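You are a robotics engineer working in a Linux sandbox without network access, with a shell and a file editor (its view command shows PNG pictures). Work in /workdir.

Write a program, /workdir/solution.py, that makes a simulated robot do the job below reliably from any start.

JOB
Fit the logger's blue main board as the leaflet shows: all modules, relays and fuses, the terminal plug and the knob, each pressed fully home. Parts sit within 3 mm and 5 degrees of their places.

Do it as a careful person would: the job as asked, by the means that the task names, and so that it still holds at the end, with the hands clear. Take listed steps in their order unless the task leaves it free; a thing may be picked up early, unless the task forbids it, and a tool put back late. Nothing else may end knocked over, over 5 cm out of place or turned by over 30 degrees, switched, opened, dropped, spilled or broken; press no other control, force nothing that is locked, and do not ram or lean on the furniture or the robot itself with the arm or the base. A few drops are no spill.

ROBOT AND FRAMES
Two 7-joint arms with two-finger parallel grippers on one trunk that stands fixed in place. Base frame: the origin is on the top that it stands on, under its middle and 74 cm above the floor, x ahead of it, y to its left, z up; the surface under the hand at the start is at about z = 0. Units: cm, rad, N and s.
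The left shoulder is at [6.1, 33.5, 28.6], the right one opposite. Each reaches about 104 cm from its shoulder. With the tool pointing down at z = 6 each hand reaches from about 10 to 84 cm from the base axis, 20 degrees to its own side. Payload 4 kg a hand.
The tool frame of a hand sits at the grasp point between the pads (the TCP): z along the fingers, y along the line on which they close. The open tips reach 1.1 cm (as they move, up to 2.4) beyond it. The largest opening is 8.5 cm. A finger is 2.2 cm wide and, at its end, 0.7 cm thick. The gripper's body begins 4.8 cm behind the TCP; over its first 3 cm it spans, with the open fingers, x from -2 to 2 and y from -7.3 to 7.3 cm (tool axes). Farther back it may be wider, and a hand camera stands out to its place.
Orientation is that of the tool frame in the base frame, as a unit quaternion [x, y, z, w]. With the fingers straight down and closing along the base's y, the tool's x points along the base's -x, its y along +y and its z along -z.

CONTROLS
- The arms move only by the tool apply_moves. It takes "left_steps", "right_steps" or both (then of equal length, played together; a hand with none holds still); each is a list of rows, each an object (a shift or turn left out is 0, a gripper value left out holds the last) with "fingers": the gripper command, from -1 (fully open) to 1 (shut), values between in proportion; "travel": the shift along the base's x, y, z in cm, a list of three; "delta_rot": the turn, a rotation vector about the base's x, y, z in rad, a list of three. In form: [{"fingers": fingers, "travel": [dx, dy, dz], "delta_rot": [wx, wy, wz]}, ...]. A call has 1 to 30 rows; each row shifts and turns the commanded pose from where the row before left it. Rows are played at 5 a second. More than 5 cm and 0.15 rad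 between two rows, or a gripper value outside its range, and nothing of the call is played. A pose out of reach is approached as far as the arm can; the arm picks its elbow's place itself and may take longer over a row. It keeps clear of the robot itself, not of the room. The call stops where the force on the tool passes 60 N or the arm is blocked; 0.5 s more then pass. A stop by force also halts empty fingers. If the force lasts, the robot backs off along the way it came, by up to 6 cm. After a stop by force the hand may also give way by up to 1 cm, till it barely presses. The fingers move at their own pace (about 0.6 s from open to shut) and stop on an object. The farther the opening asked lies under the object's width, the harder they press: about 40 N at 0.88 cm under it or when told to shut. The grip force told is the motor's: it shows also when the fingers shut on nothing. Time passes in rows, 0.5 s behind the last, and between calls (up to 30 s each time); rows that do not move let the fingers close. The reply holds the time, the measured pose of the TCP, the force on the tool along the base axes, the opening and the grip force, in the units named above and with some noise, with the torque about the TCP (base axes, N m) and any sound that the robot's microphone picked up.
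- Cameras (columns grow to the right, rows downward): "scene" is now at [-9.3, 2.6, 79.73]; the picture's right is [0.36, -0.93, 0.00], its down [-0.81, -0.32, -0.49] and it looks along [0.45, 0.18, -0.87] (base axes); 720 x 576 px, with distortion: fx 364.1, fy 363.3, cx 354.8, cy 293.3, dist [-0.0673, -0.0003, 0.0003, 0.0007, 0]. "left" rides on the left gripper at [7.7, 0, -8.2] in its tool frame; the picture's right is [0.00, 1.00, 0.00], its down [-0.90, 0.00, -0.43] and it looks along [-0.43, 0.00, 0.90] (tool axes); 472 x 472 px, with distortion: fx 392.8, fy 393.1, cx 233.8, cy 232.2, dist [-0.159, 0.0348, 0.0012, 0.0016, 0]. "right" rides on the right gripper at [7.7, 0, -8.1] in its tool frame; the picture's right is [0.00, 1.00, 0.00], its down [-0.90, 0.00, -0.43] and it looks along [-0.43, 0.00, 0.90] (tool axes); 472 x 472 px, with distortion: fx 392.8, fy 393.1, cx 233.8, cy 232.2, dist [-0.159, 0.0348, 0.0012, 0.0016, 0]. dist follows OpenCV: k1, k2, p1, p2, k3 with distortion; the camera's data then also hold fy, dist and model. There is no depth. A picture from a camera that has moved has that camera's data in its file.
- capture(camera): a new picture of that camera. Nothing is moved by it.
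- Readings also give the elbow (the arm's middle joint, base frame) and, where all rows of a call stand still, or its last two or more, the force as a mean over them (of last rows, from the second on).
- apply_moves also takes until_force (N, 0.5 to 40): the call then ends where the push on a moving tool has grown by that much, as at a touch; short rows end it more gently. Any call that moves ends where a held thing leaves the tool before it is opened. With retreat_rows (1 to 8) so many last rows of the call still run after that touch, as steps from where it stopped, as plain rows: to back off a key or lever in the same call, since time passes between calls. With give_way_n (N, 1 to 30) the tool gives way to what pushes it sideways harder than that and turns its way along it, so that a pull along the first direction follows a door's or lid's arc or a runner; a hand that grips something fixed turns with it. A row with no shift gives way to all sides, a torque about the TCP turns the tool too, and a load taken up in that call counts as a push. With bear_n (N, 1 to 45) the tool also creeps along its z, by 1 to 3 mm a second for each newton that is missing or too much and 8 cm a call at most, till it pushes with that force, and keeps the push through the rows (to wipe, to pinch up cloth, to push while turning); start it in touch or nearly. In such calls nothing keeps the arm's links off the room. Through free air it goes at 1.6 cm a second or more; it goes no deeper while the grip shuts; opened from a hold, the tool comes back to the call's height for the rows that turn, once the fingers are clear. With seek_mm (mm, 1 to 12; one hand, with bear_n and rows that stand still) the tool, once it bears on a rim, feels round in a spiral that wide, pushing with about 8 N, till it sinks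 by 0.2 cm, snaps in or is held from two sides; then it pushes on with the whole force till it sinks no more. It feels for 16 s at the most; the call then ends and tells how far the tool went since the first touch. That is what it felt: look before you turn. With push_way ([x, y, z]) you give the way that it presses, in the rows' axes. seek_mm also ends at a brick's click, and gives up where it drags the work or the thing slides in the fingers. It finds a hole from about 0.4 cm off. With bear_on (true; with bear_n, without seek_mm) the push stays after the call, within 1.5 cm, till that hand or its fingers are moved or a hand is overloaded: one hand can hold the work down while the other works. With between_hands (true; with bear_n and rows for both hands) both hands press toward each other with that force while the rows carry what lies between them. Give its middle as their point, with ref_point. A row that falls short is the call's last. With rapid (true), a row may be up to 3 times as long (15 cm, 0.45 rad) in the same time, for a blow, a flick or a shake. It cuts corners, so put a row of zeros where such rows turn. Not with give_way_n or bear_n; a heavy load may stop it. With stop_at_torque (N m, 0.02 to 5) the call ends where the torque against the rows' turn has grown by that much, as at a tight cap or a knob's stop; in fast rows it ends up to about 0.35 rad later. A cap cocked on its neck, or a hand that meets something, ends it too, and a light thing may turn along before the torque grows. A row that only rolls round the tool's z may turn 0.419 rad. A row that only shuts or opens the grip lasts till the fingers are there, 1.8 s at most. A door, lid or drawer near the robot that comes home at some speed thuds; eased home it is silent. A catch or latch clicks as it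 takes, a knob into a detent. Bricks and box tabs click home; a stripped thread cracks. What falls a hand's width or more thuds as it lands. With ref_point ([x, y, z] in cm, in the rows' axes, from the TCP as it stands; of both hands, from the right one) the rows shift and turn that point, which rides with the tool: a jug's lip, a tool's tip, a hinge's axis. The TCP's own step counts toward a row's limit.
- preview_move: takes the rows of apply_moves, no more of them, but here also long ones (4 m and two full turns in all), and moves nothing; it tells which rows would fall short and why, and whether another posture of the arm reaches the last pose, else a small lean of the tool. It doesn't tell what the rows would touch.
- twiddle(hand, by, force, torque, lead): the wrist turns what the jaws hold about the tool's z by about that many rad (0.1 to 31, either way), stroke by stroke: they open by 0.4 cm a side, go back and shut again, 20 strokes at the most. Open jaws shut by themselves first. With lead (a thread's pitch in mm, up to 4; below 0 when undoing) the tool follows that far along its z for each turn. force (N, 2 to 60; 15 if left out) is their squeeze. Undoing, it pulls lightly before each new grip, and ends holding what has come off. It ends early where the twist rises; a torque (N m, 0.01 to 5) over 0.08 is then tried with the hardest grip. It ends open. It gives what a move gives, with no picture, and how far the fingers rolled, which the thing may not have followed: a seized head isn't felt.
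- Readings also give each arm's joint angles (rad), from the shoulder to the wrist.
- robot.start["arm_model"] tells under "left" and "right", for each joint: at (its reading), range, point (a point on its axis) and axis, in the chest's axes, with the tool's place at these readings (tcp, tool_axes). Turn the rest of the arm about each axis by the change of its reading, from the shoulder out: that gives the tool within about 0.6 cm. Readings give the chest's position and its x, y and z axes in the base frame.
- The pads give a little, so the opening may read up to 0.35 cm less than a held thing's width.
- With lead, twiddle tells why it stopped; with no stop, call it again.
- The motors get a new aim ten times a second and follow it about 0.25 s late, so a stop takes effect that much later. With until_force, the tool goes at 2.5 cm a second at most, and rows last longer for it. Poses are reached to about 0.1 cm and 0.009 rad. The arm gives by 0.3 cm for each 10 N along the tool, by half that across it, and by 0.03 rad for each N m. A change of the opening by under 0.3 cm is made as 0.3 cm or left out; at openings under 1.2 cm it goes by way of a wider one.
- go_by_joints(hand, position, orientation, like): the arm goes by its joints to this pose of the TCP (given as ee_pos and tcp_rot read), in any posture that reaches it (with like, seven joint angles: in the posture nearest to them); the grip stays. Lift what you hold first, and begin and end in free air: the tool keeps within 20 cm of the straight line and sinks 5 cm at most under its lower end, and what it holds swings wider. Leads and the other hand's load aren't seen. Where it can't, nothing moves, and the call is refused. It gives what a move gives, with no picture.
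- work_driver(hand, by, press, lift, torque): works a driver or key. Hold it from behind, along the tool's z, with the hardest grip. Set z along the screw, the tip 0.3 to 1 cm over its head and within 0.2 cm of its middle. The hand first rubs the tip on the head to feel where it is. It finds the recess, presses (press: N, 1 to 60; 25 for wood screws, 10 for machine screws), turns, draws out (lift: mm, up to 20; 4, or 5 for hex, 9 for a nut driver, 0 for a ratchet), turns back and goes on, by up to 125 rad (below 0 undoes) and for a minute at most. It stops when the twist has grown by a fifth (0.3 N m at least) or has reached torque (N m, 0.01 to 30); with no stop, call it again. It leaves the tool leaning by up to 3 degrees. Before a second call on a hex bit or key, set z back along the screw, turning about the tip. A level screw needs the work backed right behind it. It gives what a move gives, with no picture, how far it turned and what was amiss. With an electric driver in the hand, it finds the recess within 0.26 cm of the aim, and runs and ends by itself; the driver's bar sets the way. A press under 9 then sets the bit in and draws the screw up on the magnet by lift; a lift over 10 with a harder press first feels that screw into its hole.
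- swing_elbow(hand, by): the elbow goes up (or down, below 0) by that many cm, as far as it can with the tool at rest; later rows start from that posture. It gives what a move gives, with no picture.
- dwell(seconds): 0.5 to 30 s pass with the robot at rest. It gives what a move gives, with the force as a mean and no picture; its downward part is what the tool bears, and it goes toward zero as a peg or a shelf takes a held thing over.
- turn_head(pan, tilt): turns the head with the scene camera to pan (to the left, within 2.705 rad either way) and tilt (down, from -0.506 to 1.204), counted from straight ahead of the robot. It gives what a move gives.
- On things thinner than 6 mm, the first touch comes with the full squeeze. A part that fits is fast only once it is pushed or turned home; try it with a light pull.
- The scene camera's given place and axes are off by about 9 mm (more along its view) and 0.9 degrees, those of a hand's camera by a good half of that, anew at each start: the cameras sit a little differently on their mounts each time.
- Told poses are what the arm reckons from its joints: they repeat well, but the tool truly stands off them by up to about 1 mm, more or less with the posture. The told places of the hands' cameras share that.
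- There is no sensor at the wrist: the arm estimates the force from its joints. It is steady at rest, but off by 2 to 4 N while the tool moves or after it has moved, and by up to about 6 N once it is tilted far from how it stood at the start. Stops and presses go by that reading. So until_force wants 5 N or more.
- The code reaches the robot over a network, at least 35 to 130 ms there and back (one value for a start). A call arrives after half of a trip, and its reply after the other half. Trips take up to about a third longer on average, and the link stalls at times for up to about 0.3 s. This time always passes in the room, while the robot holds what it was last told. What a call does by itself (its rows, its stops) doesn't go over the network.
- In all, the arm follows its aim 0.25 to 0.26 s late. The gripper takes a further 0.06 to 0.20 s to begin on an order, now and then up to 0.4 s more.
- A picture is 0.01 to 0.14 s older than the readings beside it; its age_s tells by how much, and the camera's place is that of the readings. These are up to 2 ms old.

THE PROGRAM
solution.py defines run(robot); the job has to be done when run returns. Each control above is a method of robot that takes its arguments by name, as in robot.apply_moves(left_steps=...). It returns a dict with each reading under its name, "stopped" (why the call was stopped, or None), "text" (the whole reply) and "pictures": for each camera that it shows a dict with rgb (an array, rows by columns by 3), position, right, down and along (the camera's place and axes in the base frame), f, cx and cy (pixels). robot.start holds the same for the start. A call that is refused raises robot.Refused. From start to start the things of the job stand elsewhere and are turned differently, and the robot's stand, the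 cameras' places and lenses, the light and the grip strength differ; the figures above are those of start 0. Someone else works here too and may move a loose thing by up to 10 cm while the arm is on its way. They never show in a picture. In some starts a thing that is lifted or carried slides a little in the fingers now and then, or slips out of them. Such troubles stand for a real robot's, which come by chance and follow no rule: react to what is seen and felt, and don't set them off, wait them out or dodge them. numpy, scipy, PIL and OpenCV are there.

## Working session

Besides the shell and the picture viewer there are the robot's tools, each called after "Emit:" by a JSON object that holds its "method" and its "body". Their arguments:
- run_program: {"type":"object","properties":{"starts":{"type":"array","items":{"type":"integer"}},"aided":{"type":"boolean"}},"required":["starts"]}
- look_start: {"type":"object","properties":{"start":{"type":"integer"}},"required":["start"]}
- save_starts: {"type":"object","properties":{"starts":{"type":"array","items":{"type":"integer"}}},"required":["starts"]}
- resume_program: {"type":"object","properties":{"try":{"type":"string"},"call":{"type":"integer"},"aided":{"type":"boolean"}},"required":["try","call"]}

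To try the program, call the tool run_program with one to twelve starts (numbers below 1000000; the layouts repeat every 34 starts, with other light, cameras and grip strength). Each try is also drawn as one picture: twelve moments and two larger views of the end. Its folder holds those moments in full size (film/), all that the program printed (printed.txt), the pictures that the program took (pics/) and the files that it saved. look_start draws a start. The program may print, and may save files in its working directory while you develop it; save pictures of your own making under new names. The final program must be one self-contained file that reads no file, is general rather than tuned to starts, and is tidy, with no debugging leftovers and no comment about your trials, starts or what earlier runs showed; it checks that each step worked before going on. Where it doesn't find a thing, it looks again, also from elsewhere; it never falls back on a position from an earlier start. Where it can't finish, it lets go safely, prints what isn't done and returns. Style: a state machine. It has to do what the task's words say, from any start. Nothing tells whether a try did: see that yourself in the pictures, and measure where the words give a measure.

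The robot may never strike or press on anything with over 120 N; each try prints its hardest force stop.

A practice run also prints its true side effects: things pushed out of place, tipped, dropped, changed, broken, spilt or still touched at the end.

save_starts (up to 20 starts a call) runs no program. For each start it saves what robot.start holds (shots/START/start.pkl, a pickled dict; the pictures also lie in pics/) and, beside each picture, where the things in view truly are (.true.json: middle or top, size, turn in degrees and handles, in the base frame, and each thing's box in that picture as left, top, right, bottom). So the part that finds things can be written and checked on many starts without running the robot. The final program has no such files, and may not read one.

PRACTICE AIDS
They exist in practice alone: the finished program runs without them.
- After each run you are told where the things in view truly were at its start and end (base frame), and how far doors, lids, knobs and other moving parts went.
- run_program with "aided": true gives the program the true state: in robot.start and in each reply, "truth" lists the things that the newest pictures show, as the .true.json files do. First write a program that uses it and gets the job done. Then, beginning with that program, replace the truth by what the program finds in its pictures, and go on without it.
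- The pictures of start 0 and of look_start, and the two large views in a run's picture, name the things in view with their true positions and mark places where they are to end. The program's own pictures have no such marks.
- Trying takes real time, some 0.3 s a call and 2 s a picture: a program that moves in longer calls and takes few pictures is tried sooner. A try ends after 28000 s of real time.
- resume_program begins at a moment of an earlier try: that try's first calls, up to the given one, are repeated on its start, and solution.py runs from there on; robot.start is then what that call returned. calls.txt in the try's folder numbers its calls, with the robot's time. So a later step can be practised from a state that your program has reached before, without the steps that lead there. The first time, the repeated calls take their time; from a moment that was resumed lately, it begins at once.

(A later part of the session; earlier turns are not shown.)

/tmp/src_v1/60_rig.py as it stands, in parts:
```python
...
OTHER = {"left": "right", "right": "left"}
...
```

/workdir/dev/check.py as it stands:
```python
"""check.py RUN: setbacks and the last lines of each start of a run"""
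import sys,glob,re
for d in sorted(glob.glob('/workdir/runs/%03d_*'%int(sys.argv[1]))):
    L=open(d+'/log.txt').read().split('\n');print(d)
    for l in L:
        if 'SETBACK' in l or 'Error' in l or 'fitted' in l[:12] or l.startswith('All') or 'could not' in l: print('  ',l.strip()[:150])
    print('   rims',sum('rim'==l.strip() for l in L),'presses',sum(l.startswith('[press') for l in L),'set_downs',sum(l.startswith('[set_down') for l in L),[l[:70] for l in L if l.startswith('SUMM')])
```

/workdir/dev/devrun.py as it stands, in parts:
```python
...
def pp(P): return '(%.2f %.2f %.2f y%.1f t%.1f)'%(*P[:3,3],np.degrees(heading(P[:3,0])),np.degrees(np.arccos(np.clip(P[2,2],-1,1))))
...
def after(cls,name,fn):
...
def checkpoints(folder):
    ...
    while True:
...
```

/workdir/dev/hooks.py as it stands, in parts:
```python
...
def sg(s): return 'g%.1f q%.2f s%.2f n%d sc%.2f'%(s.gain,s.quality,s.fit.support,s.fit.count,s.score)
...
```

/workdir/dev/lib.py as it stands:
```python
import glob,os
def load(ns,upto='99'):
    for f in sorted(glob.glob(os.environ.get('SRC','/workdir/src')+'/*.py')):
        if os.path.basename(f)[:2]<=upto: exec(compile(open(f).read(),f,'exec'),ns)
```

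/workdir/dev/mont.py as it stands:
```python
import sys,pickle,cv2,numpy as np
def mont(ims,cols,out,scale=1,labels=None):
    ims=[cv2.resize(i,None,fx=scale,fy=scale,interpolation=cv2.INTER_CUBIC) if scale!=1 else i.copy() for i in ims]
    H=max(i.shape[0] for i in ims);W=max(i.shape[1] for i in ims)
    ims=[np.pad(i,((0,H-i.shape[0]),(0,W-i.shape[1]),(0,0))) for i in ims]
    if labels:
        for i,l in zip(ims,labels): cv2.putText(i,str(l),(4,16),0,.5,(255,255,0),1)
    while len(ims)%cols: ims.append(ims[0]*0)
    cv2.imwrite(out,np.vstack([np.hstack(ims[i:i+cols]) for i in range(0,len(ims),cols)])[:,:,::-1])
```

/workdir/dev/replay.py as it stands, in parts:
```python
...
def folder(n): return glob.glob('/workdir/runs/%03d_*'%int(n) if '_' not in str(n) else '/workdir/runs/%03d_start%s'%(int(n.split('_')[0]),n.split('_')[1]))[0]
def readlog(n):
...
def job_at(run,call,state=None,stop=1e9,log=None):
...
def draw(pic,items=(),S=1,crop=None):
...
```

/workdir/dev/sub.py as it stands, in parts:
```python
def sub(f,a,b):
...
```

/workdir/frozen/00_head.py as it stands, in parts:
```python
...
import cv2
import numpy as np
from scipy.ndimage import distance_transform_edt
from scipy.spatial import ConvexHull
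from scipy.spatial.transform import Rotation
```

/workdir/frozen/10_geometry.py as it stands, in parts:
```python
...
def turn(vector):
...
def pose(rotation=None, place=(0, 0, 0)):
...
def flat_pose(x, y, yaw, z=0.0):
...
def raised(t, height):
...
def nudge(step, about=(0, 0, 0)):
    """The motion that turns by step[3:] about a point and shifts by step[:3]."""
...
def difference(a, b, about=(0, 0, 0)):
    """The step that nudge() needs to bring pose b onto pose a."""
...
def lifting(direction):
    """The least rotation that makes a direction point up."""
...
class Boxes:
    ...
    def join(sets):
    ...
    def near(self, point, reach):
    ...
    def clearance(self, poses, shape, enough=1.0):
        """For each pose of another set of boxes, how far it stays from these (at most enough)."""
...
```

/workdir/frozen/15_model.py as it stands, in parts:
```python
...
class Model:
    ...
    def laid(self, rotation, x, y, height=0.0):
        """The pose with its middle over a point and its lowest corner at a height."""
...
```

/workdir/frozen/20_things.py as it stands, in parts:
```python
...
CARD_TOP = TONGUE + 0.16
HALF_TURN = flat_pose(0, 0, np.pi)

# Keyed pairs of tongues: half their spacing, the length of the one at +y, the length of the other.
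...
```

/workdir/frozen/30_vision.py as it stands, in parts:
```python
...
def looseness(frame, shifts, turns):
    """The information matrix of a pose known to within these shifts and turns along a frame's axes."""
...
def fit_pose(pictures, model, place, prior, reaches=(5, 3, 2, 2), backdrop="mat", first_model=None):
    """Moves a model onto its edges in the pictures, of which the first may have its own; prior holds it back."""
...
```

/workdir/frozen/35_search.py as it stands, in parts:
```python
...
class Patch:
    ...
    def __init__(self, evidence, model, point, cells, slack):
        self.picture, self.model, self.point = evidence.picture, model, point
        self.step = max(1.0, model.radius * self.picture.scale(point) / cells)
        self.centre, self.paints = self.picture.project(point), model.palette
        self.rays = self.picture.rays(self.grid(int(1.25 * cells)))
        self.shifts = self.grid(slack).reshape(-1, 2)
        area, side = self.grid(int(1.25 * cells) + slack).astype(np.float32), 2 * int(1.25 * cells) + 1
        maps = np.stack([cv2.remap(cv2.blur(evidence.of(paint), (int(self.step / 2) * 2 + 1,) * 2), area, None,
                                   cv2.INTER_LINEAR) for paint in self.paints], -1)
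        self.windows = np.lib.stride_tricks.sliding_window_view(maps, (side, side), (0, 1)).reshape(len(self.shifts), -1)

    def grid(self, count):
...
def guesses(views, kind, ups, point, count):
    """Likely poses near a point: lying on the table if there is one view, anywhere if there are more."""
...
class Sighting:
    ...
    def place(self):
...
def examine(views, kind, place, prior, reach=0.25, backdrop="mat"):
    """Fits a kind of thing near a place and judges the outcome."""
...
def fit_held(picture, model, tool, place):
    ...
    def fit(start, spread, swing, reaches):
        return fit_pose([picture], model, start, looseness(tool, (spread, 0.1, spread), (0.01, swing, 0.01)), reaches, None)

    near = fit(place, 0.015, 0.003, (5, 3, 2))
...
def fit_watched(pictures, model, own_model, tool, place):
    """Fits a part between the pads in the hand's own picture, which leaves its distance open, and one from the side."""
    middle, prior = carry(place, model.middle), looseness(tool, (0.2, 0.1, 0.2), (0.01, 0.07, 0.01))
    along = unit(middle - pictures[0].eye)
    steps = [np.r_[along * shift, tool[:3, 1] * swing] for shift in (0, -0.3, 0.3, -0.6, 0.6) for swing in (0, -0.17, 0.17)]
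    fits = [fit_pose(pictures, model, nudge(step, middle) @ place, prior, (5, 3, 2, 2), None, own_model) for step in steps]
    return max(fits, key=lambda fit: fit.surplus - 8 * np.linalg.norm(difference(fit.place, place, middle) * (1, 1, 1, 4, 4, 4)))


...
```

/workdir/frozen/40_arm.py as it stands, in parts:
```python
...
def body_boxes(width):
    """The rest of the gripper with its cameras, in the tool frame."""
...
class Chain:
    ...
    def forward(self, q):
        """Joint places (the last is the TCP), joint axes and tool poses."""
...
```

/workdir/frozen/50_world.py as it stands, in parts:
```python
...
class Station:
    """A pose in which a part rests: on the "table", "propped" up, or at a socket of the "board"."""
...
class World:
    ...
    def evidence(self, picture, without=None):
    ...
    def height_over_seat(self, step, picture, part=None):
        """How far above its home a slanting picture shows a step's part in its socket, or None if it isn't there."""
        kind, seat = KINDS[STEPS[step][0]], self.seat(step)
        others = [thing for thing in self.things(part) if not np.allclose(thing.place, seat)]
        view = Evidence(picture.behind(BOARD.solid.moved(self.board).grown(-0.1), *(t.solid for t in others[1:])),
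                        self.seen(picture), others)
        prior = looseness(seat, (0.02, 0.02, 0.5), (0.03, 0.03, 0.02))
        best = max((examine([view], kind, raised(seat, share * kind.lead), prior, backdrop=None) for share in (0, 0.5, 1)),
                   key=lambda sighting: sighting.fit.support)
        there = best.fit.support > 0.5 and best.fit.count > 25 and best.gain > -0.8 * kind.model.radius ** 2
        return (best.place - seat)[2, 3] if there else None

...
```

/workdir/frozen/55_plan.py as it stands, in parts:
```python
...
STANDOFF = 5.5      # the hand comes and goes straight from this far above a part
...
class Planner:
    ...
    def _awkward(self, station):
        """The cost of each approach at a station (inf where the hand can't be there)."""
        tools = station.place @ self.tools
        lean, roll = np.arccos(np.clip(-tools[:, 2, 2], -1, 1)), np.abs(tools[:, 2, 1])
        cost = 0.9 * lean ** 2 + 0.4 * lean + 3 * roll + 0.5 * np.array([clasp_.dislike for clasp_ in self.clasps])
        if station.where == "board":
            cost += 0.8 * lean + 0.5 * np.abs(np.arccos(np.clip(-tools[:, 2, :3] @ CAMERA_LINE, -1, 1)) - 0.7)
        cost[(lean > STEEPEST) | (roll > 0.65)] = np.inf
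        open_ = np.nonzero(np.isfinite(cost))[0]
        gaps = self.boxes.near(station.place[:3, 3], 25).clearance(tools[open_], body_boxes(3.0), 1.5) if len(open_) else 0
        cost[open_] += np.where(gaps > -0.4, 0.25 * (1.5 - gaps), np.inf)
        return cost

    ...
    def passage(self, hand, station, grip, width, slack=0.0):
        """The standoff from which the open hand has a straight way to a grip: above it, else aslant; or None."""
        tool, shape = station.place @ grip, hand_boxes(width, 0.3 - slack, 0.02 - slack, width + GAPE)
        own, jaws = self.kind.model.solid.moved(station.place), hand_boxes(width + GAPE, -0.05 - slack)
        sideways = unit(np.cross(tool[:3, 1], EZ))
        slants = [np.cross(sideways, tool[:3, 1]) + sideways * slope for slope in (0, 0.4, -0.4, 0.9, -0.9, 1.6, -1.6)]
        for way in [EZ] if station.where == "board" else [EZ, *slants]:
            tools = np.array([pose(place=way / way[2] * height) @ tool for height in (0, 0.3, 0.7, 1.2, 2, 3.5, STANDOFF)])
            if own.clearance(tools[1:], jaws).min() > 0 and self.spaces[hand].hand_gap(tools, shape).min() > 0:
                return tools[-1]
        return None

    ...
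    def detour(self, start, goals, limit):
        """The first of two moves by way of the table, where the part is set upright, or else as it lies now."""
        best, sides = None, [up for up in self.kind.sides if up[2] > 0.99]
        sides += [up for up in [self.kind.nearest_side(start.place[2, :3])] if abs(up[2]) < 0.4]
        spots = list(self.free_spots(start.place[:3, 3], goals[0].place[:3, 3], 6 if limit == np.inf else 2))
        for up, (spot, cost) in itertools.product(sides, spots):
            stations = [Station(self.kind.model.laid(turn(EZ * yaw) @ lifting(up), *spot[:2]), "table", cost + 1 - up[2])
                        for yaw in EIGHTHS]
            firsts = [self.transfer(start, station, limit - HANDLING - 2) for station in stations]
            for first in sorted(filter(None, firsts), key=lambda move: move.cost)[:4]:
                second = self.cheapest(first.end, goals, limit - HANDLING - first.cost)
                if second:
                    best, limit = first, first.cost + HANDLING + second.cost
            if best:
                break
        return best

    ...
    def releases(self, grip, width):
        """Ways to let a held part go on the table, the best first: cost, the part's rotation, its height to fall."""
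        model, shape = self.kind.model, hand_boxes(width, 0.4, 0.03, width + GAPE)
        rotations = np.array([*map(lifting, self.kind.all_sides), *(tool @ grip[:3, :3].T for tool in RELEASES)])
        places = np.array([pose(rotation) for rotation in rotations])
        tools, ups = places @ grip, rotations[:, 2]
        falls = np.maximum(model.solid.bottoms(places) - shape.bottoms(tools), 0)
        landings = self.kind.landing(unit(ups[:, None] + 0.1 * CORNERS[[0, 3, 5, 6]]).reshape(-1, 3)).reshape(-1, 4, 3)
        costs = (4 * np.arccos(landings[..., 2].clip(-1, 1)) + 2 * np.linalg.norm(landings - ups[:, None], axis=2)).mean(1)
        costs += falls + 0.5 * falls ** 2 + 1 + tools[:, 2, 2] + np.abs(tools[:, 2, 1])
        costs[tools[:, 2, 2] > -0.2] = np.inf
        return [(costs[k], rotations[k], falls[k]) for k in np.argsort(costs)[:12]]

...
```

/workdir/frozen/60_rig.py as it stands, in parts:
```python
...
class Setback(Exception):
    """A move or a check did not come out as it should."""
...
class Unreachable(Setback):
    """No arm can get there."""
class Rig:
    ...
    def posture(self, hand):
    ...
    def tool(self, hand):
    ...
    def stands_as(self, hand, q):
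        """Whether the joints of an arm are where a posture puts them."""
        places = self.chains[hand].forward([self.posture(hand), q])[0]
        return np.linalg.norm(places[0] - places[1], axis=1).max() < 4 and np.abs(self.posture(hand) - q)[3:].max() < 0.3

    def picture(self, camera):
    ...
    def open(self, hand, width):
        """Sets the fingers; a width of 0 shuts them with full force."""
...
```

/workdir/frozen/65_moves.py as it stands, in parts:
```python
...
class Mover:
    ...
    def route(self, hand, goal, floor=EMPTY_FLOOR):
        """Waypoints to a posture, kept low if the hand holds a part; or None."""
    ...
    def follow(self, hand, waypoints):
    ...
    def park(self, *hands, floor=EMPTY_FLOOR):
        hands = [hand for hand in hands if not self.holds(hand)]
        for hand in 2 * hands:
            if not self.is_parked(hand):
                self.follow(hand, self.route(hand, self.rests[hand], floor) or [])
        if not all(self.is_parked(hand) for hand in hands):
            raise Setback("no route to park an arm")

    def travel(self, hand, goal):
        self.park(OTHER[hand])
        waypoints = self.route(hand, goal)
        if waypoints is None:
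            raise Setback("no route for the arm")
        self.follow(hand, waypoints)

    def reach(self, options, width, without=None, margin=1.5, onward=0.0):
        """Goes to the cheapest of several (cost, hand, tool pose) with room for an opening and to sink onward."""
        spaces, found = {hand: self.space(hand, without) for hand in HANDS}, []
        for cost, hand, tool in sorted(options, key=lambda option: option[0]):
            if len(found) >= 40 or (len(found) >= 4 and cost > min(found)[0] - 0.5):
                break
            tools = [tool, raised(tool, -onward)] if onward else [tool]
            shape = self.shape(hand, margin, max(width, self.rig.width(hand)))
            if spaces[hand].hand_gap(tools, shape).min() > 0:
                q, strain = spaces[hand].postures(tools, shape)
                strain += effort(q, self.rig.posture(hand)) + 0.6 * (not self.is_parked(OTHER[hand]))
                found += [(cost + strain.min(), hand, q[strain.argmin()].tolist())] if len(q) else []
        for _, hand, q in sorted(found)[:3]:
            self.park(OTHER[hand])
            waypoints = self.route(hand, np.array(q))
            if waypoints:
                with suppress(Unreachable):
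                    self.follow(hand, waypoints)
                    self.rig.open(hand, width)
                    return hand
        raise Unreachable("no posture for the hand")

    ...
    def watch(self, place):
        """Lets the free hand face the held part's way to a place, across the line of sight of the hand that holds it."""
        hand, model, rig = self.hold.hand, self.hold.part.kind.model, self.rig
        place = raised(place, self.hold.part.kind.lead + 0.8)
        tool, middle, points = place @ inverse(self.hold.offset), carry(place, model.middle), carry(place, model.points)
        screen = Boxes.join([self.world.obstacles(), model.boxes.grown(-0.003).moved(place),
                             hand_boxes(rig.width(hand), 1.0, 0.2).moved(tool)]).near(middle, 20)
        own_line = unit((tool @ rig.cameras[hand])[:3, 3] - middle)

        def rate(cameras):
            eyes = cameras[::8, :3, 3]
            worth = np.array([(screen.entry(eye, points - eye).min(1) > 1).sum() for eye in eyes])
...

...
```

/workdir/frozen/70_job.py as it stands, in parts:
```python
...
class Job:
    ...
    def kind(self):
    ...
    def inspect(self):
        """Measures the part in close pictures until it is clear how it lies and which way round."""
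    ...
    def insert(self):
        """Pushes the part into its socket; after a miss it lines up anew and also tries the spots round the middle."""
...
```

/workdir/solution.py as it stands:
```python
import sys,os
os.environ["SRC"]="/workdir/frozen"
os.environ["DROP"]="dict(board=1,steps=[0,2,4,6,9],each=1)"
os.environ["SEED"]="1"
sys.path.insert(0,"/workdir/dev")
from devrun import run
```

```bash
cd /workdir; cat src/45_room.py; cat dev/build.py; awk 'length>120{print FILENAME":"FNR": "length}' src/*.py; python3 -m pyflakes --version; python3 - <<'E'
import ast,glob,re,collections
s=''.join(open(f).read() for f in sorted(glob.glob('/workdir/src/*.py')))
t=ast.parse(s);c=collections.Counter(re.findall(r'[A-Za-z_]\w*',s))
for n in ast.walk(t):
    if isinstance(n,(ast.FunctionDef,ast.ClassDef)) and c[n.name]<2: print('unused def',n.name)
    if isinstance(n,ast.Name) and isinstance(n.ctx,ast.Store) and c[n.id]<2: print('unused',n.id,n.lineno)
    if isinstance(n,ast.Attribute) and isinstance(n.ctx,ast.Store) and c[n.attr]<2: print('unused attr',n.attr)
for f in ast.walk(t):
    if isinstance(f,ast.FunctionDef):
        st={n.id for n in ast.walk(f) if isinstance(n,ast.Name) and isinstance(n.ctx,ast.Store)}|{a.arg for a in f.args.args};ld={n.id for n in ast.walk(f) if isinstance(n,ast.Name) and isinstance(n.ctx,ast.Load)}
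        if st-ld-{'_','self'}: print(f.name,st-ld-{'_','self'})
E
```

```text
# ---------------------------------------------------------------------------- the room, from the head camera

CELLS = np.stack(np.meshgrid(np.arange(-60.0, 131), np.arange(-115.0, 116), [0.0], indexing="ij"), -1)[:, :, 0]
LEAFLET_FACE = pose(turn(EX * 1.083), (0, -9.55, 0.2))
LEAFLET = Boxes.join([Boxes.of([(-21, 21, 0, 29.8, -6, 0)]).moved(LEAFLET_FACE),
                      Boxes.of([(-21, 21, -9.65, 9.65, 0, 0.3), (-21, 21, 0, 9.65, 0, 17)])])


def mat_mask(picture):
    return misfit_table(PAINTS.index("mat"))[colour_codes(picture.smooth)] < 1.8


class Table:
    """The rectangle of the mat."""

    def __init__(self, pictures):
        self.pictures = pictures
        mat = np.any([lookup(picture, mat_mask(picture), CELLS) for picture in pictures], axis=0)
        mat = cv2.morphologyEx(mat.astype(np.uint8), cv2.MORPH_OPEN, np.ones((3, 3), np.uint8))
        _, labels, stats, _ = cv2.connectedComponentsWithStats(mat)
        mat = (mat > 0) & (stats[labels, cv2.CC_STAT_AREA] > 120)
        (x, y), size, angle = cv2.minAreaRect(CELLS[mat][:, :2].astype(np.float32))
        self.place, self.half = flat_pose(x, y, np.radians(angle)), np.array(size) / 2 + 0.5

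    def inset(self, points):
        """How far inside the table's edges points lie."""
        return (self.half - np.abs(carry(inverse(self.place), points)[..., :2])).min(-1)

    def mask(self, picture, border):
        """The pixels that show the table top."""
        steps = np.stack(np.meshgrid(*(np.arange(2, size, 4.0) for size in picture.size)), -1)
        inset = self.inset(picture.on_plane(steps)).reshape(steps.shape[:2])
        return cv2.resize(inset.clip(-20, 20), tuple(picture.size.tolist())) > border

    def walls(self, leaflet):
        """Each edge counts as a wall, but for the front; a coloured top beyond an edge puts its wall farther off."""
        spans = []
        for quarter in range(4):
            frame = self.place @ flat_pose(0, 0, quarter * np.pi / 2)
            edge, length = np.roll(self.half, quarter)
            if leaflet is not None and frame[:3, 0] @ leaflet[:3, 1] < -0.7:
                continue
            beyond = carry(frame, [(edge + x, y * length, 0) for x in (10, 14, 18) for y in np.linspace(-0.9, 0.9, 20)])
            tinted = np.any([lookup(picture, np.ptp(picture.smooth, axis=2) > 0.35 * picture.smooth.max(2), beyond)
                             for picture in self.pictures], axis=0)
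            edge += 20 * (tinted.mean() > 0.3)
            spans.append(Boxes.of([(edge - 0.5, edge + 50, -200, 200, 0, 200)]).moved(frame))
        return Boxes.join(spans)


def find_leaflet(picture, seen, table, board, before, lead):
    """The pose in which the leaflet best covers what is not mat, if it leads the pose before by enough; else that."""
    cover = np.where(mat_mask(picture), -1.0, 1.0).astype(np.float32) * seen
    across, up = np.linspace(-19.5, 19.5, 9), np.linspace(1.5, 28.5, 7)
    face = carry(LEAFLET_FACE, [(x, y, 0) for x in across for y in up])

    def scores(places, gap):
        blurred = cv2.GaussianBlur(cover, (0, 0), 2.5 * gap)
        inner, outer = (carry(LEAFLET_FACE, [(x, side, 0) for x in across]
                              + [(x * (21 - side), y, 0) for x in (-1, 1) for y in up]) for side in (gap, -gap))
        points, signs = np.vstack([face, inner, outer]), np.repeat((1, 1.5, -1.5), (len(face), len(inner), len(outer)))
        placed = points @ turn(places[:, 2:] * EZ).transpose(0, 2, 1) + places[:, None] * (1, 1, 0)
        return lookup(picture, blurred, placed) @ signs

    if before is None:
        spots = CELLS[::4, ::4][table.inset(CELLS[::4, ::4]) > 6]
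        spots = spots[lookup(picture, cover, spots + 13 * EZ) >= 0]
        facing = heading((spots - board[:3, 3]).T) - np.pi / 2
        places = np.vstack([np.c_[spots[:, :2], facing + yaw] for yaw in np.linspace(-1.2, 1.2, 13)])
    else:
        old = np.array([(*before[:2, 3], heading(before[:3, 0]))])
        places = old + list(itertools.product(np.arange(-12, 13, 3), np.arange(-12, 13, 3), (-0.2, 0, 0.2)))
    steps = np.array(list(itertools.product((0, -1, 1), repeat=3))) * (1, 1, 0.05)
    for size, keep in ((2.5, 12), (2.0, 8), (1.5, 6), (1.0, 4), (1.0, 2), (0.5, 1), (0.5, 1), (0.3, 1)):
        best = places[np.argsort(-scores(places, max(size, 0.6)))[:keep]]
        places = (best[:, None] + size * steps).reshape(-1, 3)
    needed = 30 if before is None else max(30, scores(old, 1.0)[0] + lead)
    return flat_pose(*best[0]) if scores(best, 1.0)[0] > needed else before
import glob
parts=[open(f).read().rstrip('\n') for f in sorted(glob.glob('/workdir/src/*.py'))]
open('/workdir/solution.py','w').write(parts[0]+'\n\n'+'\n\n\n'.join(parts[1:])+'\n')
src/35_search.py:142: 121
src/35_search.py:248: 124
src/35_search.py:266: 124
src/35_search.py:267: 123
src/35_search.py:268: 129
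src/50_world.py:264: 123
src/55_plan.py:57: 123
src/55_plan.py:105: 123
src/55_plan.py:167: 121
src/55_plan.py:193: 123
src/60_rig.py:55: 121
src/65_moves.py:153: 121
unused def __len__
unused def __getitem__
unused HALF_TURN 285
python3.13: No module named pyflakes
```

```bash
cd /workdir; python3 - <<'E'
import sys;sys.path.insert(0,'dev')
from sub import sub
sub('src/20_things.py','HALF_TURN = flat_pose(0, 0, np.pi)\n','')
sub('src/35_search.py','''        self.windows = np.lib.stride_tricks.sliding_window_view(maps, (side, side), (0, 1)).reshape(len(self.shifts), -1)
''','''        self.windows = sliding_window_view(maps, (side, side), (0, 1)).reshape(len(self.shifts), -1)
''')
sub('src/00_head.py','import numpy as np\n','import numpy as np\nfrom numpy.lib.stride_tricks import sliding_window_view\n')
sub('src/35_search.py','''        return fit_pose([picture], model, start, looseness(tool, (spread, 0.1, spread), (0.01, swing, 0.01)), reaches, None)
''','''        prior = looseness(tool, (spread, 0.1, spread), (0.01, swing, 0.01))
        return fit_pose([picture], model, start, prior, reaches, None)
''')
sub('src/35_search.py','''    steps = [np.r_[along * shift, tool[:3, 1] * swing] for shift in (0, -0.3, 0.3, -0.6, 0.6) for swing in (0, -0.17, 0.17)]
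    fits = [fit_pose(pictures, model, nudge(step, middle) @ place, prior, (5, 3, 2, 2), None, own_model) for step in steps]
    return max(fits, key=lambda fit: fit.surplus - 8 * np.linalg.norm(difference(fit.place, place, middle) * (1, 1, 1, 4, 4, 4)))
''','''    starts = [nudge(np.r_[along * shift, tool[:3, 1] * swing], middle) @ place
              for shift in (0, -0.3, 0.3, -0.6, 0.6) for swing in (0, -0.17, 0.17)]

    def merit(fit):
        return fit.surplus - 8 * np.linalg.norm(difference(fit.place, place, middle) * (1, 1, 1, 4, 4, 4))

    return max((fit_pose(pictures, model, start, prior, (5, 3, 2, 2), None, own_model) for start in starts), key=merit)
''')
sub('src/50_world.py','''        best = max((examine([view], kind, raised(seat, share * kind.lead), prior, backdrop=None) for share in (0, 0.5, 1)),
                   key=lambda sighting: sighting.fit.support)
''','''        found = [examine([view], kind, raised(seat, share * kind.lead), prior, backdrop=None) for share in (0, 0.5, 1)]
        best = max(found, key=lambda sighting: sighting.fit.support)
''')
sub('src/55_plan.py','''        gaps = self.boxes.near(station.place[:3, 3], 25).clearance(tools[open_], body_boxes(3.0), 1.5) if len(open_) else 0
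        cost[open_] += np.where(gaps > -0.4, 0.25 * (1.5 - gaps), np.inf)
''','''        if len(open_):
            gaps = self.boxes.near(station.place[:3, 3], 25).clearance(tools[open_], body_boxes(3.0), 1.5)
            cost[open_] += np.where(gaps > -0.4, 0.25 * (1.5 - gaps), np.inf)
''')
sub('src/55_plan.py','''        for way in [EZ] if station.where == "board" else [EZ, *slants]:
            tools = np.array([pose(place=way / way[2] * height) @ tool for height in (0, 0.3, 0.7, 1.2, 2, 3.5, STANDOFF)])
''','''        heights = (0, 0.3, 0.7, 1.2, 2, 3.5, STANDOFF)
        for way in [EZ] if station.where == "board" else [EZ, *slants]:
            tools = np.array([pose(place=way / way[2] * height) @ tool for height in heights])
''')
sub('src/55_plan.py','''            stations = [Station(self.kind.model.laid(turn(EZ * yaw) @ lifting(up), *spot[:2]), "table", cost + 1 - up[2])
                        for yaw in EIGHTHS]
''','''            places = [self.kind.model.laid(turn(EZ * yaw) @ lifting(up), *spot[:2]) for yaw in EIGHTHS]
            stations = [Station(place, "table", cost + 1 - up[2]) for place in places]
''')
sub('src/55_plan.py','''        costs = (4 * np.arccos(landings[..., 2].clip(-1, 1)) + 2 * np.linalg.norm(landings - ups[:, None], axis=2)).mean(1)
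        costs += falls + 0.5 * falls ** 2 + 1 + tools[:, 2, 2] + np.abs(tools[:, 2, 1])
''','''        tilts, topples = np.arccos(landings[..., 2].clip(-1, 1)), np.linalg.norm(landings - ups[:, None], axis=2)
        costs = (4 * tilts + 2 * topples).mean(1) + falls + 0.5 * falls ** 2
        costs += 1 + tools[:, 2, 2] + np.abs(tools[:, 2, 1])
''')
sub('src/60_rig.py','''        places = self.chains[hand].forward([self.posture(hand), q])[0]
        return np.linalg.norm(places[0] - places[1], axis=1).max() < 4 and np.abs(self.posture(hand) - q)[3:].max() < 0.3
''','''        actual, planned = self.chains[hand].forward([self.posture(hand), q])[0]
        return np.linalg.norm(actual - planned, axis=1).max() < 4 and np.abs(self.posture(hand) - q)[3:].max() < 0.3
''')
sub('src/65_moves.py','''"""Lets the free hand face the held part's way to a place, across the line of sight of the hand that holds it."""''','''"""Lets the free hand face the held part's way to a place, across the line of sight of the other hand."""''')
sub('src/65_moves.py','''            self.park(OTHER[hand])
            waypoints = self.route(hand, np.array(q))
            if waypoints:
                with suppress(Unreachable):
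                    self.follow(hand, waypoints)
                    self.rig.open(hand, width)
                    return hand
''','''            with suppress(Unreachable):
                self.travel(hand, np.array(q))
                self.rig.open(hand, width)
                return hand
''')
sub('src/65_moves.py','raise Setback("no route for the arm")','raise Unreachable("no route for the arm")')
sub('src/65_moves.py','raise Setback("no route to park an arm")','raise Unreachable("no route to park an arm")')
E
awk 'length>120{print FILENAME":"FNR": "length}' src/*.py; sh dev/use_dev.sh; python3 -c "import solution"
```

```text
(no output)
```

Emit:
{"method": "run_program", "body": {"starts": [8,9,10], "aided": true}}

```text
start 8: the program ran to its end; ended at 1456 s after 721 calls; force stops 0; side effects: none; picture: runs/025_start8/film.png
truly, at the start (base frame, cm): blue main board middle [25.7, -14.1, 2.1], turned -171.0 degrees; display module middle [27.3, 12.6, 0.9], turned 55.0 degrees; controller module middle [15.2, 15.5, 0.9], turned -74.0 degrees; purple shunt module middle [8.4, -3.4, 1.0], turned -55.0 degrees; orange relay middle [35.4, -30.4, 1.1], turned -14.0 degrees; orange relay middle [33.8, -37.4, 1.1], turned 88.0 degrees; red blade fuse middle [24.1, 36.8, 0.2], turned 94.0 degrees; blue blade fuse middle [35.4, 32.3, 0.2], turned -85.0 degrees; green terminal plug middle [36.3, -46.1, 0.8], turned 29.0 degrees; silver knob middle [27.0, -35.0, 0.9], turned -44.0 degrees; logger leaflet middle [56.3, -0.1, 13.3], turned -83.0 degrees
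truly, at the end (base frame, cm): blue main board middle [25.7, -14.1, 2.1], turned -171.0 degrees; display module middle [32.5, -16.8, 3.0], turned -171.0 degrees; controller module middle [32.0, -11.6, 2.9], turned -170.0 degrees; red driver module middle [25.0, -18.0, 3.4], turned -171.0 degrees; purple shunt module middle [24.7, -12.8, 3.1], turned -170.0 degrees; orange relay middle [18.6, -15.0, 4.0], turned -171.0 degrees; orange relay middle [19.3, -19.3, 4.0], turned -171.0 degrees; red blade fuse middle [33.3, -7.3, 3.3], turned 9.0 degrees; blue blade fuse middle [29.4, -8.0, 3.2], turned 9.0 degrees; green terminal plug middle [24.0, -9.0, 3.2], turned -171.0 degrees; silver knob middle [17.5, -10.9, 3.9], turned 90.0 degrees
All parts are fitted.SUMMARY calls 721 pics 718 t 1456 real 774 (robot 574) fitted 10 setbacks 8:inspect:ger where it was x1;

start 9: the program ran to its end; ended at 1682 s after 800 calls; force stops 0; side effects: none; picture: runs/025_start9/film.png
truly, at the start (base frame, cm): blue main board middle [45.7, 12.2, 2.1], turned -150.0 degrees; display module middle [87.4, 15.4, 0.9], turned -22.0 degrees; controller module middle [67.7, -4.1, 0.9], turned 99.0 degrees; red driver module middle [26.4, 1.2, 1.4], turned -76.0 degrees; purple shunt module middle [21.5, 18.8, 1.0], turned -125.0 degrees; orange relay middle [49.4, -6.3, 1.1], turned -126.0 degrees; orange relay middle [20.6, -1.2, 1.1], turned -87.0 degrees; red blade fuse middle [66.4, 8.9, 0.2], turned 32.0 degrees; blue blade fuse middle [73.1, 10.7, 0.2], turned -115.0 degrees; green terminal plug middle [16.4, 7.3, 0.8], turned -33.0 degrees; silver knob middle [4.7, 21.5, 0.9], turned -8.0 degrees; logger leaflet middle [49.8, -25.0, 13.3], turned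 -177.0 degrees
truly, at the end (base frame, cm): blue main board middle [45.7, 12.2, 2.1], turned -150.0 degrees; display module middle [53.0, 12.1, 3.0], turned -150.0 degrees; controller module middle [50.7, 16.7, 2.9], turned -150.0 degrees; red driver module middle [46.4, 8.2, 3.4], turned -150.0 degrees; purple shunt module middle [44.3, 13.0, 3.0], turned -150.0 degrees; orange relay middle [39.4, 8.7, 4.0], turned -149.0 degrees; orange relay middle [41.6, 4.9, 4.0], turned -150.0 degrees; red blade fuse middle [50.4, 21.2, 3.1], turned 30.0 degrees; green terminal plug middle [42.4, 16.4, 3.2], turned -150.0 degrees; silver knob middle [36.9, 12.2, 3.9], turned 77.0 degrees
All parts are fitted.SUMMARY calls 800 pics 799 t 1682 real 885 (robot 631) fitted 10 setbacks 2:inspect:ger where it was x4; 2:pick: part as planned x1; 6:inspect:an't be made out x1; 8:approach: it was measured x1;

start 10: the program ran to its end; ended at 1398 s after 678 calls; force stops 0; side effects: none; picture: runs/025_start10/film.png
truly, at the start (base frame, cm): blue main board middle [23.2, -18.6, 2.1], turned -100.0 degrees; display module middle [31.9, 3.9, 0.9], turned -6.0 degrees; controller module middle [1.7, -9.7, 0.9], turned -132.0 degrees; red driver module middle [-0.4, -25.1, 1.4], turned -50.0 degrees; purple shunt module middle [34.9, -44.8, 1.0], turned 119.0 degrees; orange relay middle [22.3, -42.5, 1.1], turned -139.0 degrees; orange relay middle [28.8, -54.9, 1.1], turned 120.0 degrees; red blade fuse middle [14.4, -2.0, 0.2], turned -76.0 degrees; blue blade fuse middle [13.4, 2.8, 0.2], turned 16.0 degrees; green terminal plug middle [7.0, -52.8, 0.8], turned -13.0 degrees; silver knob middle [24.3, -36.3, 0.9], turned -135.0 degrees; logger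 leaflet middle [49.8, -24.6, 13.3], turned -95.0 degrees
truly, at the end (base frame, cm): blue main board middle [23.2, -18.6, 2.1], turned -100.0 degrees; display module middle [28.0, -13.2, 3.0], turned -100.0 degrees; controller module middle [23.0, -11.9, 2.9], turned -100.0 degrees; red driver module middle [26.7, -20.7, 3.4], turned -100.0 degrees; purple shunt module middle [21.7, -19.2, 3.1], turned -100.0 degrees; orange relay middle [26.2, -26.4, 4.0], turned -100.0 degrees; orange relay middle [21.9, -25.7, 4.0], turned -100.0 degrees; red blade fuse middle [19.4, -9.2, 3.2], turned -99.0 degrees; blue blade fuse middle [18.7, -13.2, 3.3], turned 80.0 degrees; green terminal plug middle [17.9, -18.5, 3.2], turned -100.0 degrees; silver knob middle [17.6, -25.4, 3.9], turned -143.0 degrees
All parts are fitted.SUMMARY calls 678 pics 675 t 1398 real 735 (robot 532) fitted 10 setbacks
```

```bash
cd /workdir; export OMP_NUM_THREADS=1 OPENBLAS_NUM_THREADS=1; python3 dev/check.py 25; grep -v 'sight_board\|rel \[\|^   held\|watched\|^\[\|leaflet\|heard snap' runs/025_start9/log.txt | cut -c1-140 | sed 's/  */ /g' | awk '/measure controller/{f=1} f' | head -48; tail -12 runs/025_start9/log.txt | cut -c1-150; python3 - <<'E'
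import sys;sys.path.insert(0,'/workdir/dev')
from replay import *
log=readlog('25_9');print([t for n,k,o in log[-60:] if n=='capture' for t in o['truth'] if 'blue blade' in t['name']][-1])
E
```

```text
/workdir/runs/025_start10
   All parts are fitted.
   rims 0 presses 0 set_downs 3 []
/workdir/runs/025_start8
   !! SETBACK in inspect step 8 #605: it is no longer where it was
   All parts are fitted.
   rims 0 presses 0 set_downs 5 []
/workdir/runs/025_start9
   !! SETBACK in inspect step 2 #205: it is no longer where it was
   !! SETBACK in pick step 2 #229: the fingers did not close on the part as planned
   !! SETBACK in inspect step 2 #236: it is no longer where it was
   !! SETBACK in inspect step 2 #273: it is no longer where it was
   !! SETBACK in inspect step 2 #280: it is no longer where it was
   !! SETBACK in inspect step 6 #525: it can't be made out
   !! SETBACK in approach step 8 #693: it doesn't show where it was measured
   All parts are fitted.
   rims 0 presses 0 set_downs 5 []
 measure controller (67.92 -4.22 0.03 y99.1 t0.1) g61.4 q0.59 s0.72 n658 sc0.65 lead 21.02 TRUE d[ 0.22 -0.12 0. ] y99 t0 pic 125
 settle table (67.92 -4.22 0.01 y99.1 t0.0) TRUE d[ 0.22 -0.12 -0.01] y99 t0
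 plan right w1.70 0>0 board (50.90 16.71 2.01 y-149.8 t0.0) cost 3.0
 confirm True (67.94 -4.19 -0.05 y99.2 t0.0) TRUE d[ 0.24 -0.09 -0.08] y99 t0 pic 130
 #134 shut w 1.68 F [-0.8, 0.2, 1.0]
 gripped [ 0.02 -0.12 0.01 0.27 0.01 -0.1 ] sup 0.78 n 158 marks 180 pic 135 TRUE d[ 0.24 -0.09 -0.09] y99/99 t0/0
 #147 apply_moves STOP stopped in row 18 (right hand): FORCE
 #155 apply_moves STOP stopped in row 18 (right hand): FORCE
 height 1 -0.09 -0.09 g23.5 q0.43 s0.84 n348 sc0.64 | 0.36 g9.6 q0.10 s0.22 n92 sc0.16 | 0.69 g1.1 q-0.16 s0.32 n145 sc0.08 pic 165
 + plug (17.19 8.23 0.74 y-33.9 t90.0) TRUE d[ 0.15 -0.02 -0.06] y-33 t90 pic 174
 measure driver (26.55 1.15 1.62 y13.7 t178.9) g48.7 q0.64 s0.48 n310 sc0.56 lead 1.37 TRUE d[ 0.13 -0.03 -1.12] y-76 t0 pic 178
 settle table (26.58 1.16 2.68 y13.9 t180.0) TRUE d[ 0.18 -0.04 -0.06] y-76 t0
 plan None
 tumble left w4.92 rough 1 60h>52l (26.88 6.12 2.49 y-102.5 t68.4) fall 0.5 lands 0
 confirm True (26.74 1.29 2.69 y16.8 t180.0) TRUE d[ 0.34 0.08 -0.05] y-76 t0 pic 185
 #189 shut w 3.46 F [0.7, 1.0, 2.3]
 gripped [-0.01 -0.19 -0.01 -1. 0.01 0.52] sup 0.37 n 33 marks 57 pic 190 TRUE d[ 0.33 -0.27 -0.06] y-77/15 t0/180
 + driver (26.06 8.50 2.04 y33.2 t114.9) TRUE d[ 0.02 0.08 -0.03] y33 t115 pic 205
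 - driver (26.88 6.12 2.49 y-102.5 t68.4) TRUE d[-0.7 -0.4 1.49] y33 t115 pic 205
 !! SETBACK in inspect step 2 #205: it is no longer where it was
 measure driver (26.27 8.50 1.95 y33.2 t114.3) g38.6 q0.62 s0.53 n622 sc0.58 lead 8.00 TRUE d[ 0.24 0.07 -0.1 ] y33 t115 pic 216
 settle table (26.29 8.48 2.01 y33.0 t115.0) TRUE d[ 0.25 0.06 -0.05] y33 t115
 plan left w2.20 50l>65h table (32.00 25.00 0.00 y-45.0 t0.0) cost 9.9
 confirm True (26.28 8.48 1.98 y32.9 t115.0) TRUE d[ 0.24 0.06 -0.09] y33 t115 pic 223
 #227 shut w 0.00 F [1.3, 0.3, 4.9]
 gripped [-0. -0. -0. -0.08 0.01 -0.26] sup 0.25 n 69 marks 146 pic 228 TRUE d[-0.05 -0.93 -0.08] y57/33 t115/115
 !! SETBACK in pick step 2 #229: the fingers did not close on the part as planned
 changes [[28.1, 10.2, 0.8]] pic 233
 + driver (26.17 9.07 2.04 y56.7 t114.9) TRUE d[ 0.18 0. -0.03] y57 t115 pic 236
 - driver (26.28 8.48 1.98 y32.9 t115.0) TRUE d[-0.06 -0.94 -0.09] y57 t115 pic 236
 !! SETBACK in inspect step 2 #236: it is no longer where it was
 changes [[28.1, 10.2, 0.8]] pic 239
 measure driver (26.22 9.01 2.02 y56.5 t114.7) g31.1 q0.48 s0.69 n602 sc0.58 lead 4.06 TRUE d[ 0.23 -0.06 -0.04] y57 t115 pic 246
 settle table (26.21 9.01 2.03 y56.6 t114.9) TRUE d[ 0.23 -0.06 -0.03] y57 t115
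 plan None
 tumble right w3.60 rough 1 40h>52l (26.38 6.62 0.66 y-135.0 t23.4) fall -0.0 lands 0
 confirm True (26.11 9.06 1.94 y56.3 t114.9) TRUE d[ 0.12 -0.01 -0.13] y57 t115 pic 253
 #257 shut w 3.17 F [-1.4, 0.0, 1.2]
 gripped [ 0.02 -0.03 0.01 -0.35 0.03 0.29] sup 0.63 n 296 marks 377 pic 258 TRUE d[ 0.21 0.02 -0.13] y56/56 t115/115
 #267 apply_moves STOP stopped in row 11 (right hand): FORCE
 + driver (26.96 6.81 2.68 y134.4 t180.0) TRUE d[ 0.46 0.21 -0.06] y-135 t0 pic 273
 - driver (26.38 6.62 0.66 y-135.0 t23.4) TRUE d[-0.5 0.4 0.49] y-135 t0 pic 273
 !! SETBACK in inspect step 2 #273: it is no longer where it was
 changes [[25.1, 5.2, 0.8], [28.1, 10.2, 0.8]] pic 276
 + driver (26.49 6.58 -0.00 y-135.4 t0.0) TRUE d[-0.01 -0.02 -0.06] y-135 t0 pic 280
 - driver (26.96 6.81 2.68 y134.4 t180.0) TRUE d[ 0.46 0.21 -0.06] y-135 t0 pic 280
 !! SETBACK in inspect step 2 #280: it is no longer where it was
 changes [[25.1, 5.2, 0.8], [28.1, 10.2, 0.8]] pic 283
   height 0 0.00 0.00 g51.6 q0.50 s0.83 n505 sc0.67 | 0.00 g51.7 q0.50 s0.83 n505 sc0.67 | 0.71 g17.1 q0.00 s0.35 n224 sc0.18 pic 799
   height 1 -0.02 -0.02 g23.0 q0.44 s0.74 n312 sc0.59 | -0.02 g23.0 q0.44 s0.75 n314 sc0.60 | 0.78 g1.2 q-0.25 s0.34 n161 sc0.00 pic 799
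   height 2 -0.00 -0.00 g15.3 q0.21 s0.62 n454 sc0.42 | 0.00 g15.3 q0.21 s0.62 n452 sc0.41 | 0.60 g7.4 q0.11 s0.29 n212 sc0.20 pic 799
   height 3 -0.00 -0.00 g15.1 q0.41 s0.89 n171 sc0.65 | 0.00 g15.1 q0.41 s0.89 n170 sc0.65 | 0.94 g3.9 q-0.08 s0.30 n64 sc0.11 pic 799
   height 4 -0.01 -0.01 g21.3 q0.08 s0.68 n188 sc0.33 | -0.03 g21.2 q0.07 s0.62 n171 sc0.32 | 0.38 g17.0 q0.06 s0.47 n131 sc0.26 pic 799
   height 5 -0.01 -0.01 g18.9 q-0.07 s0.76 n149 sc0.18 | 0.01 g18.5 q-0.10 s0.60 n119 sc0.15 | 0.50 g13.4 q-0.29 s0.40 n90 sc-0.04 pic 799
   height 6 -0.00 -0.00 g3.8 q0.39 s0.80 n98 sc0.60 | -0.00 g3.8 q0.39 s0.80 n98 sc0.60 | 0.36 g1.5 q0.15 s0.33 n49 sc0.24 pic 799
   height 7 0.03 0.03 g6.8 q0.74 s0.78 n98 sc0.76 | 0.03 g6.8 q0.75 s0.78 n98 sc0.76 | 0.39 g3.9 q0.42 s0.35 n52 sc0.38 pic 799
   height 8 -0.03 -0.03 g3.5 q0.14 s0.91 n123 sc0.39 | 0.27 g0.9 q-0.11 s0.50 n72 sc0.14 | 0.50 g-0.7 q-0.29 s0.29 n45 sc-0.04 pic 799
   height 9 -0.02 -0.02 g-0.8 q-0.42 s0.62 n86 sc-0.17 | 0.78 g-5.3 q-0.67 s0.29 n41 sc-0.42 | 0.92 g-6.0 q-0.68 s0.27 n37 sc-0.43 pic 799
[finish] step None #799 pic 799 t 1676 real 884 (robot 630)
All parts are fitted.
{'name': 'blue blade fuse', 'centre': [47.0, 19.2, 3.2], 'size': [1.9, 0.5, 1.9], 'yaw': 29.0, 'tilt': 0, 'foot_top_z': [2.2, 4.1]}
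```

```bash
cd /workdir; export OMP_NUM_THREADS=1 OPENBLAS_NUM_THREADS=1; grep -n "driver" runs/025_start9/log.txt | head -5 | cut -c1-150
cat > /tmp/t9.py <<'E'
import sys;sys.path.insert(0,'/workdir/dev')
from replay import *
import devrun
log=readlog('25_9');cks=checkpoints(folder('25_9'))
ims=[];K=KINDS['driver']
def cap(r,w,part,pics):
    V=[w.evidence(p,part) for p in pics]
    true=examine(V,K,flat_pose(26.55,1.15,np.radians(-76)),ANYWHERE)
    print('start',pp(part.place),'\nres ',pp(r[0].place),sg(r[0]),r[0].merit,'\ntrue',pp(true.place),sg(true),true.merit)
    for v in V:
        for s in (true,r[0]): s=examine([v],K,s.place,ON_TABLE);print('   ',sg(s),s.merit)
    for P in guesses(V,K,[*K.sides,*ALL_SIDES],part.middle,6): s=examine(V,K,P,ANYWHERE);print('guess',pp(s.place),sg(s),s.merit)
    for p in pics:
        ims.append(draw(p,[],5,(part.middle,3)))
        for P in (true.place,r[0].place): ims.append(draw(p,[(K.model,P,(255,255,0))],5,(part.middle,3)))
after(World,'measure',cap)
job,name=job_at('25_9',175,'inspect',178,log)
try: job.inspect()
except (Setback,Diverged) as e: print(e)
mont([cv2.resize(i,(450,450)) for i in ims[:24]],3,'/workdir/viz/a.png',1)
E
python3 /tmp/t9.py
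```

```text
22:   + driver (26.47 1.17 -0.00 y-76.6 t0.0) TRUE d[ 0.07 -0.03 -0.06] y-76 t0 pic 60
115:   measure driver (26.55 1.15 1.62 y13.7 t178.9) g48.7 q0.64 s0.48 n310 sc0.56 lead 1.37 TRUE d[ 0.13 -0.03 -1.12] y-76 t0 pic 178
132:   + driver (26.06 8.50 2.04 y33.2 t114.9) TRUE d[ 0.02  0.08 -0.03] y33 t115 pic 205
133:   - driver (26.88 6.12 2.49 y-102.5 t68.4) TRUE d[-0.7  -0.4   1.49] y33 t115 pic 205
139:   measure driver (26.27 8.50 1.95 y33.2 t114.3) g38.6 q0.62 s0.53 n622 sc0.58 lead 8.00 TRUE d[ 0.24  0.07 -0.1 ] y33 t115 pic 216
[inspect] step 2 #169 pic 169 t 0 real 0 (robot 0)
   + plug (17.19 8.23 0.74 y-33.9 t90.0) TRUE d[ 0.15 -0.02 -0.06] y-33 t90 pic 174
   measure driver (26.55 1.15 1.62 y13.7 t178.9) g48.7 q0.64 s0.48 n310 sc0.56 lead 1.37 TRUE d[ 0.13 -0.03 -1.12] y-76 t0 pic 178
start (26.50 1.13 -0.00 y-76.3 t0.0) 
res  (26.55 1.15 1.62 y13.7 t178.9) g48.7 q0.64 s0.48 n310 sc0.56 47.52250473591028 
true (26.55 1.16 -0.14 y-76.4 t2.7) g43.8 q0.60 s0.59 n773 sc0.59 47.76476578129834
    g25.9 q0.71 s0.70 n407 sc0.70 31.043869526133417
    g31.3 q0.79 s0.65 n172 sc0.72 35.84679680108702
    g18.2 q0.50 s0.65 n470 sc0.57 20.808858353116165
    g17.5 q0.49 s0.39 n143 sc0.44 15.506819365752387
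guess (26.55 1.14 1.62 y13.7 t178.9) g48.6 q0.64 s0.47 n305 sc0.55 47.089782829782465
guess (26.55 1.16 -0.14 y-76.4 t2.8) g43.8 q0.60 s0.59 n772 sc0.59 47.73544972641604
guess (26.55 1.15 1.61 y-166.4 t179.1) g46.5 q0.59 s0.58 n337 sc0.59 50.04769217351211
guess (26.55 1.18 -0.15 y104.0 t2.9) g40.5 q0.56 s0.50 n592 sc0.53 40.46446499210189
guess (26.71 1.31 -0.19 y-167.2 t12.5) g37.8 q0.55 s0.31 n339 sc0.43 30.67004000392909
guess (26.27 1.07 1.60 y-76.0 t174.4) g38.5 q0.50 s0.40 n264 sc0.45 34.52163468483175
   settle table (26.58 1.16 2.68 y13.9 t180.0)  TRUE d[ 0.18 -0.04 -0.06] y-76 t0
```

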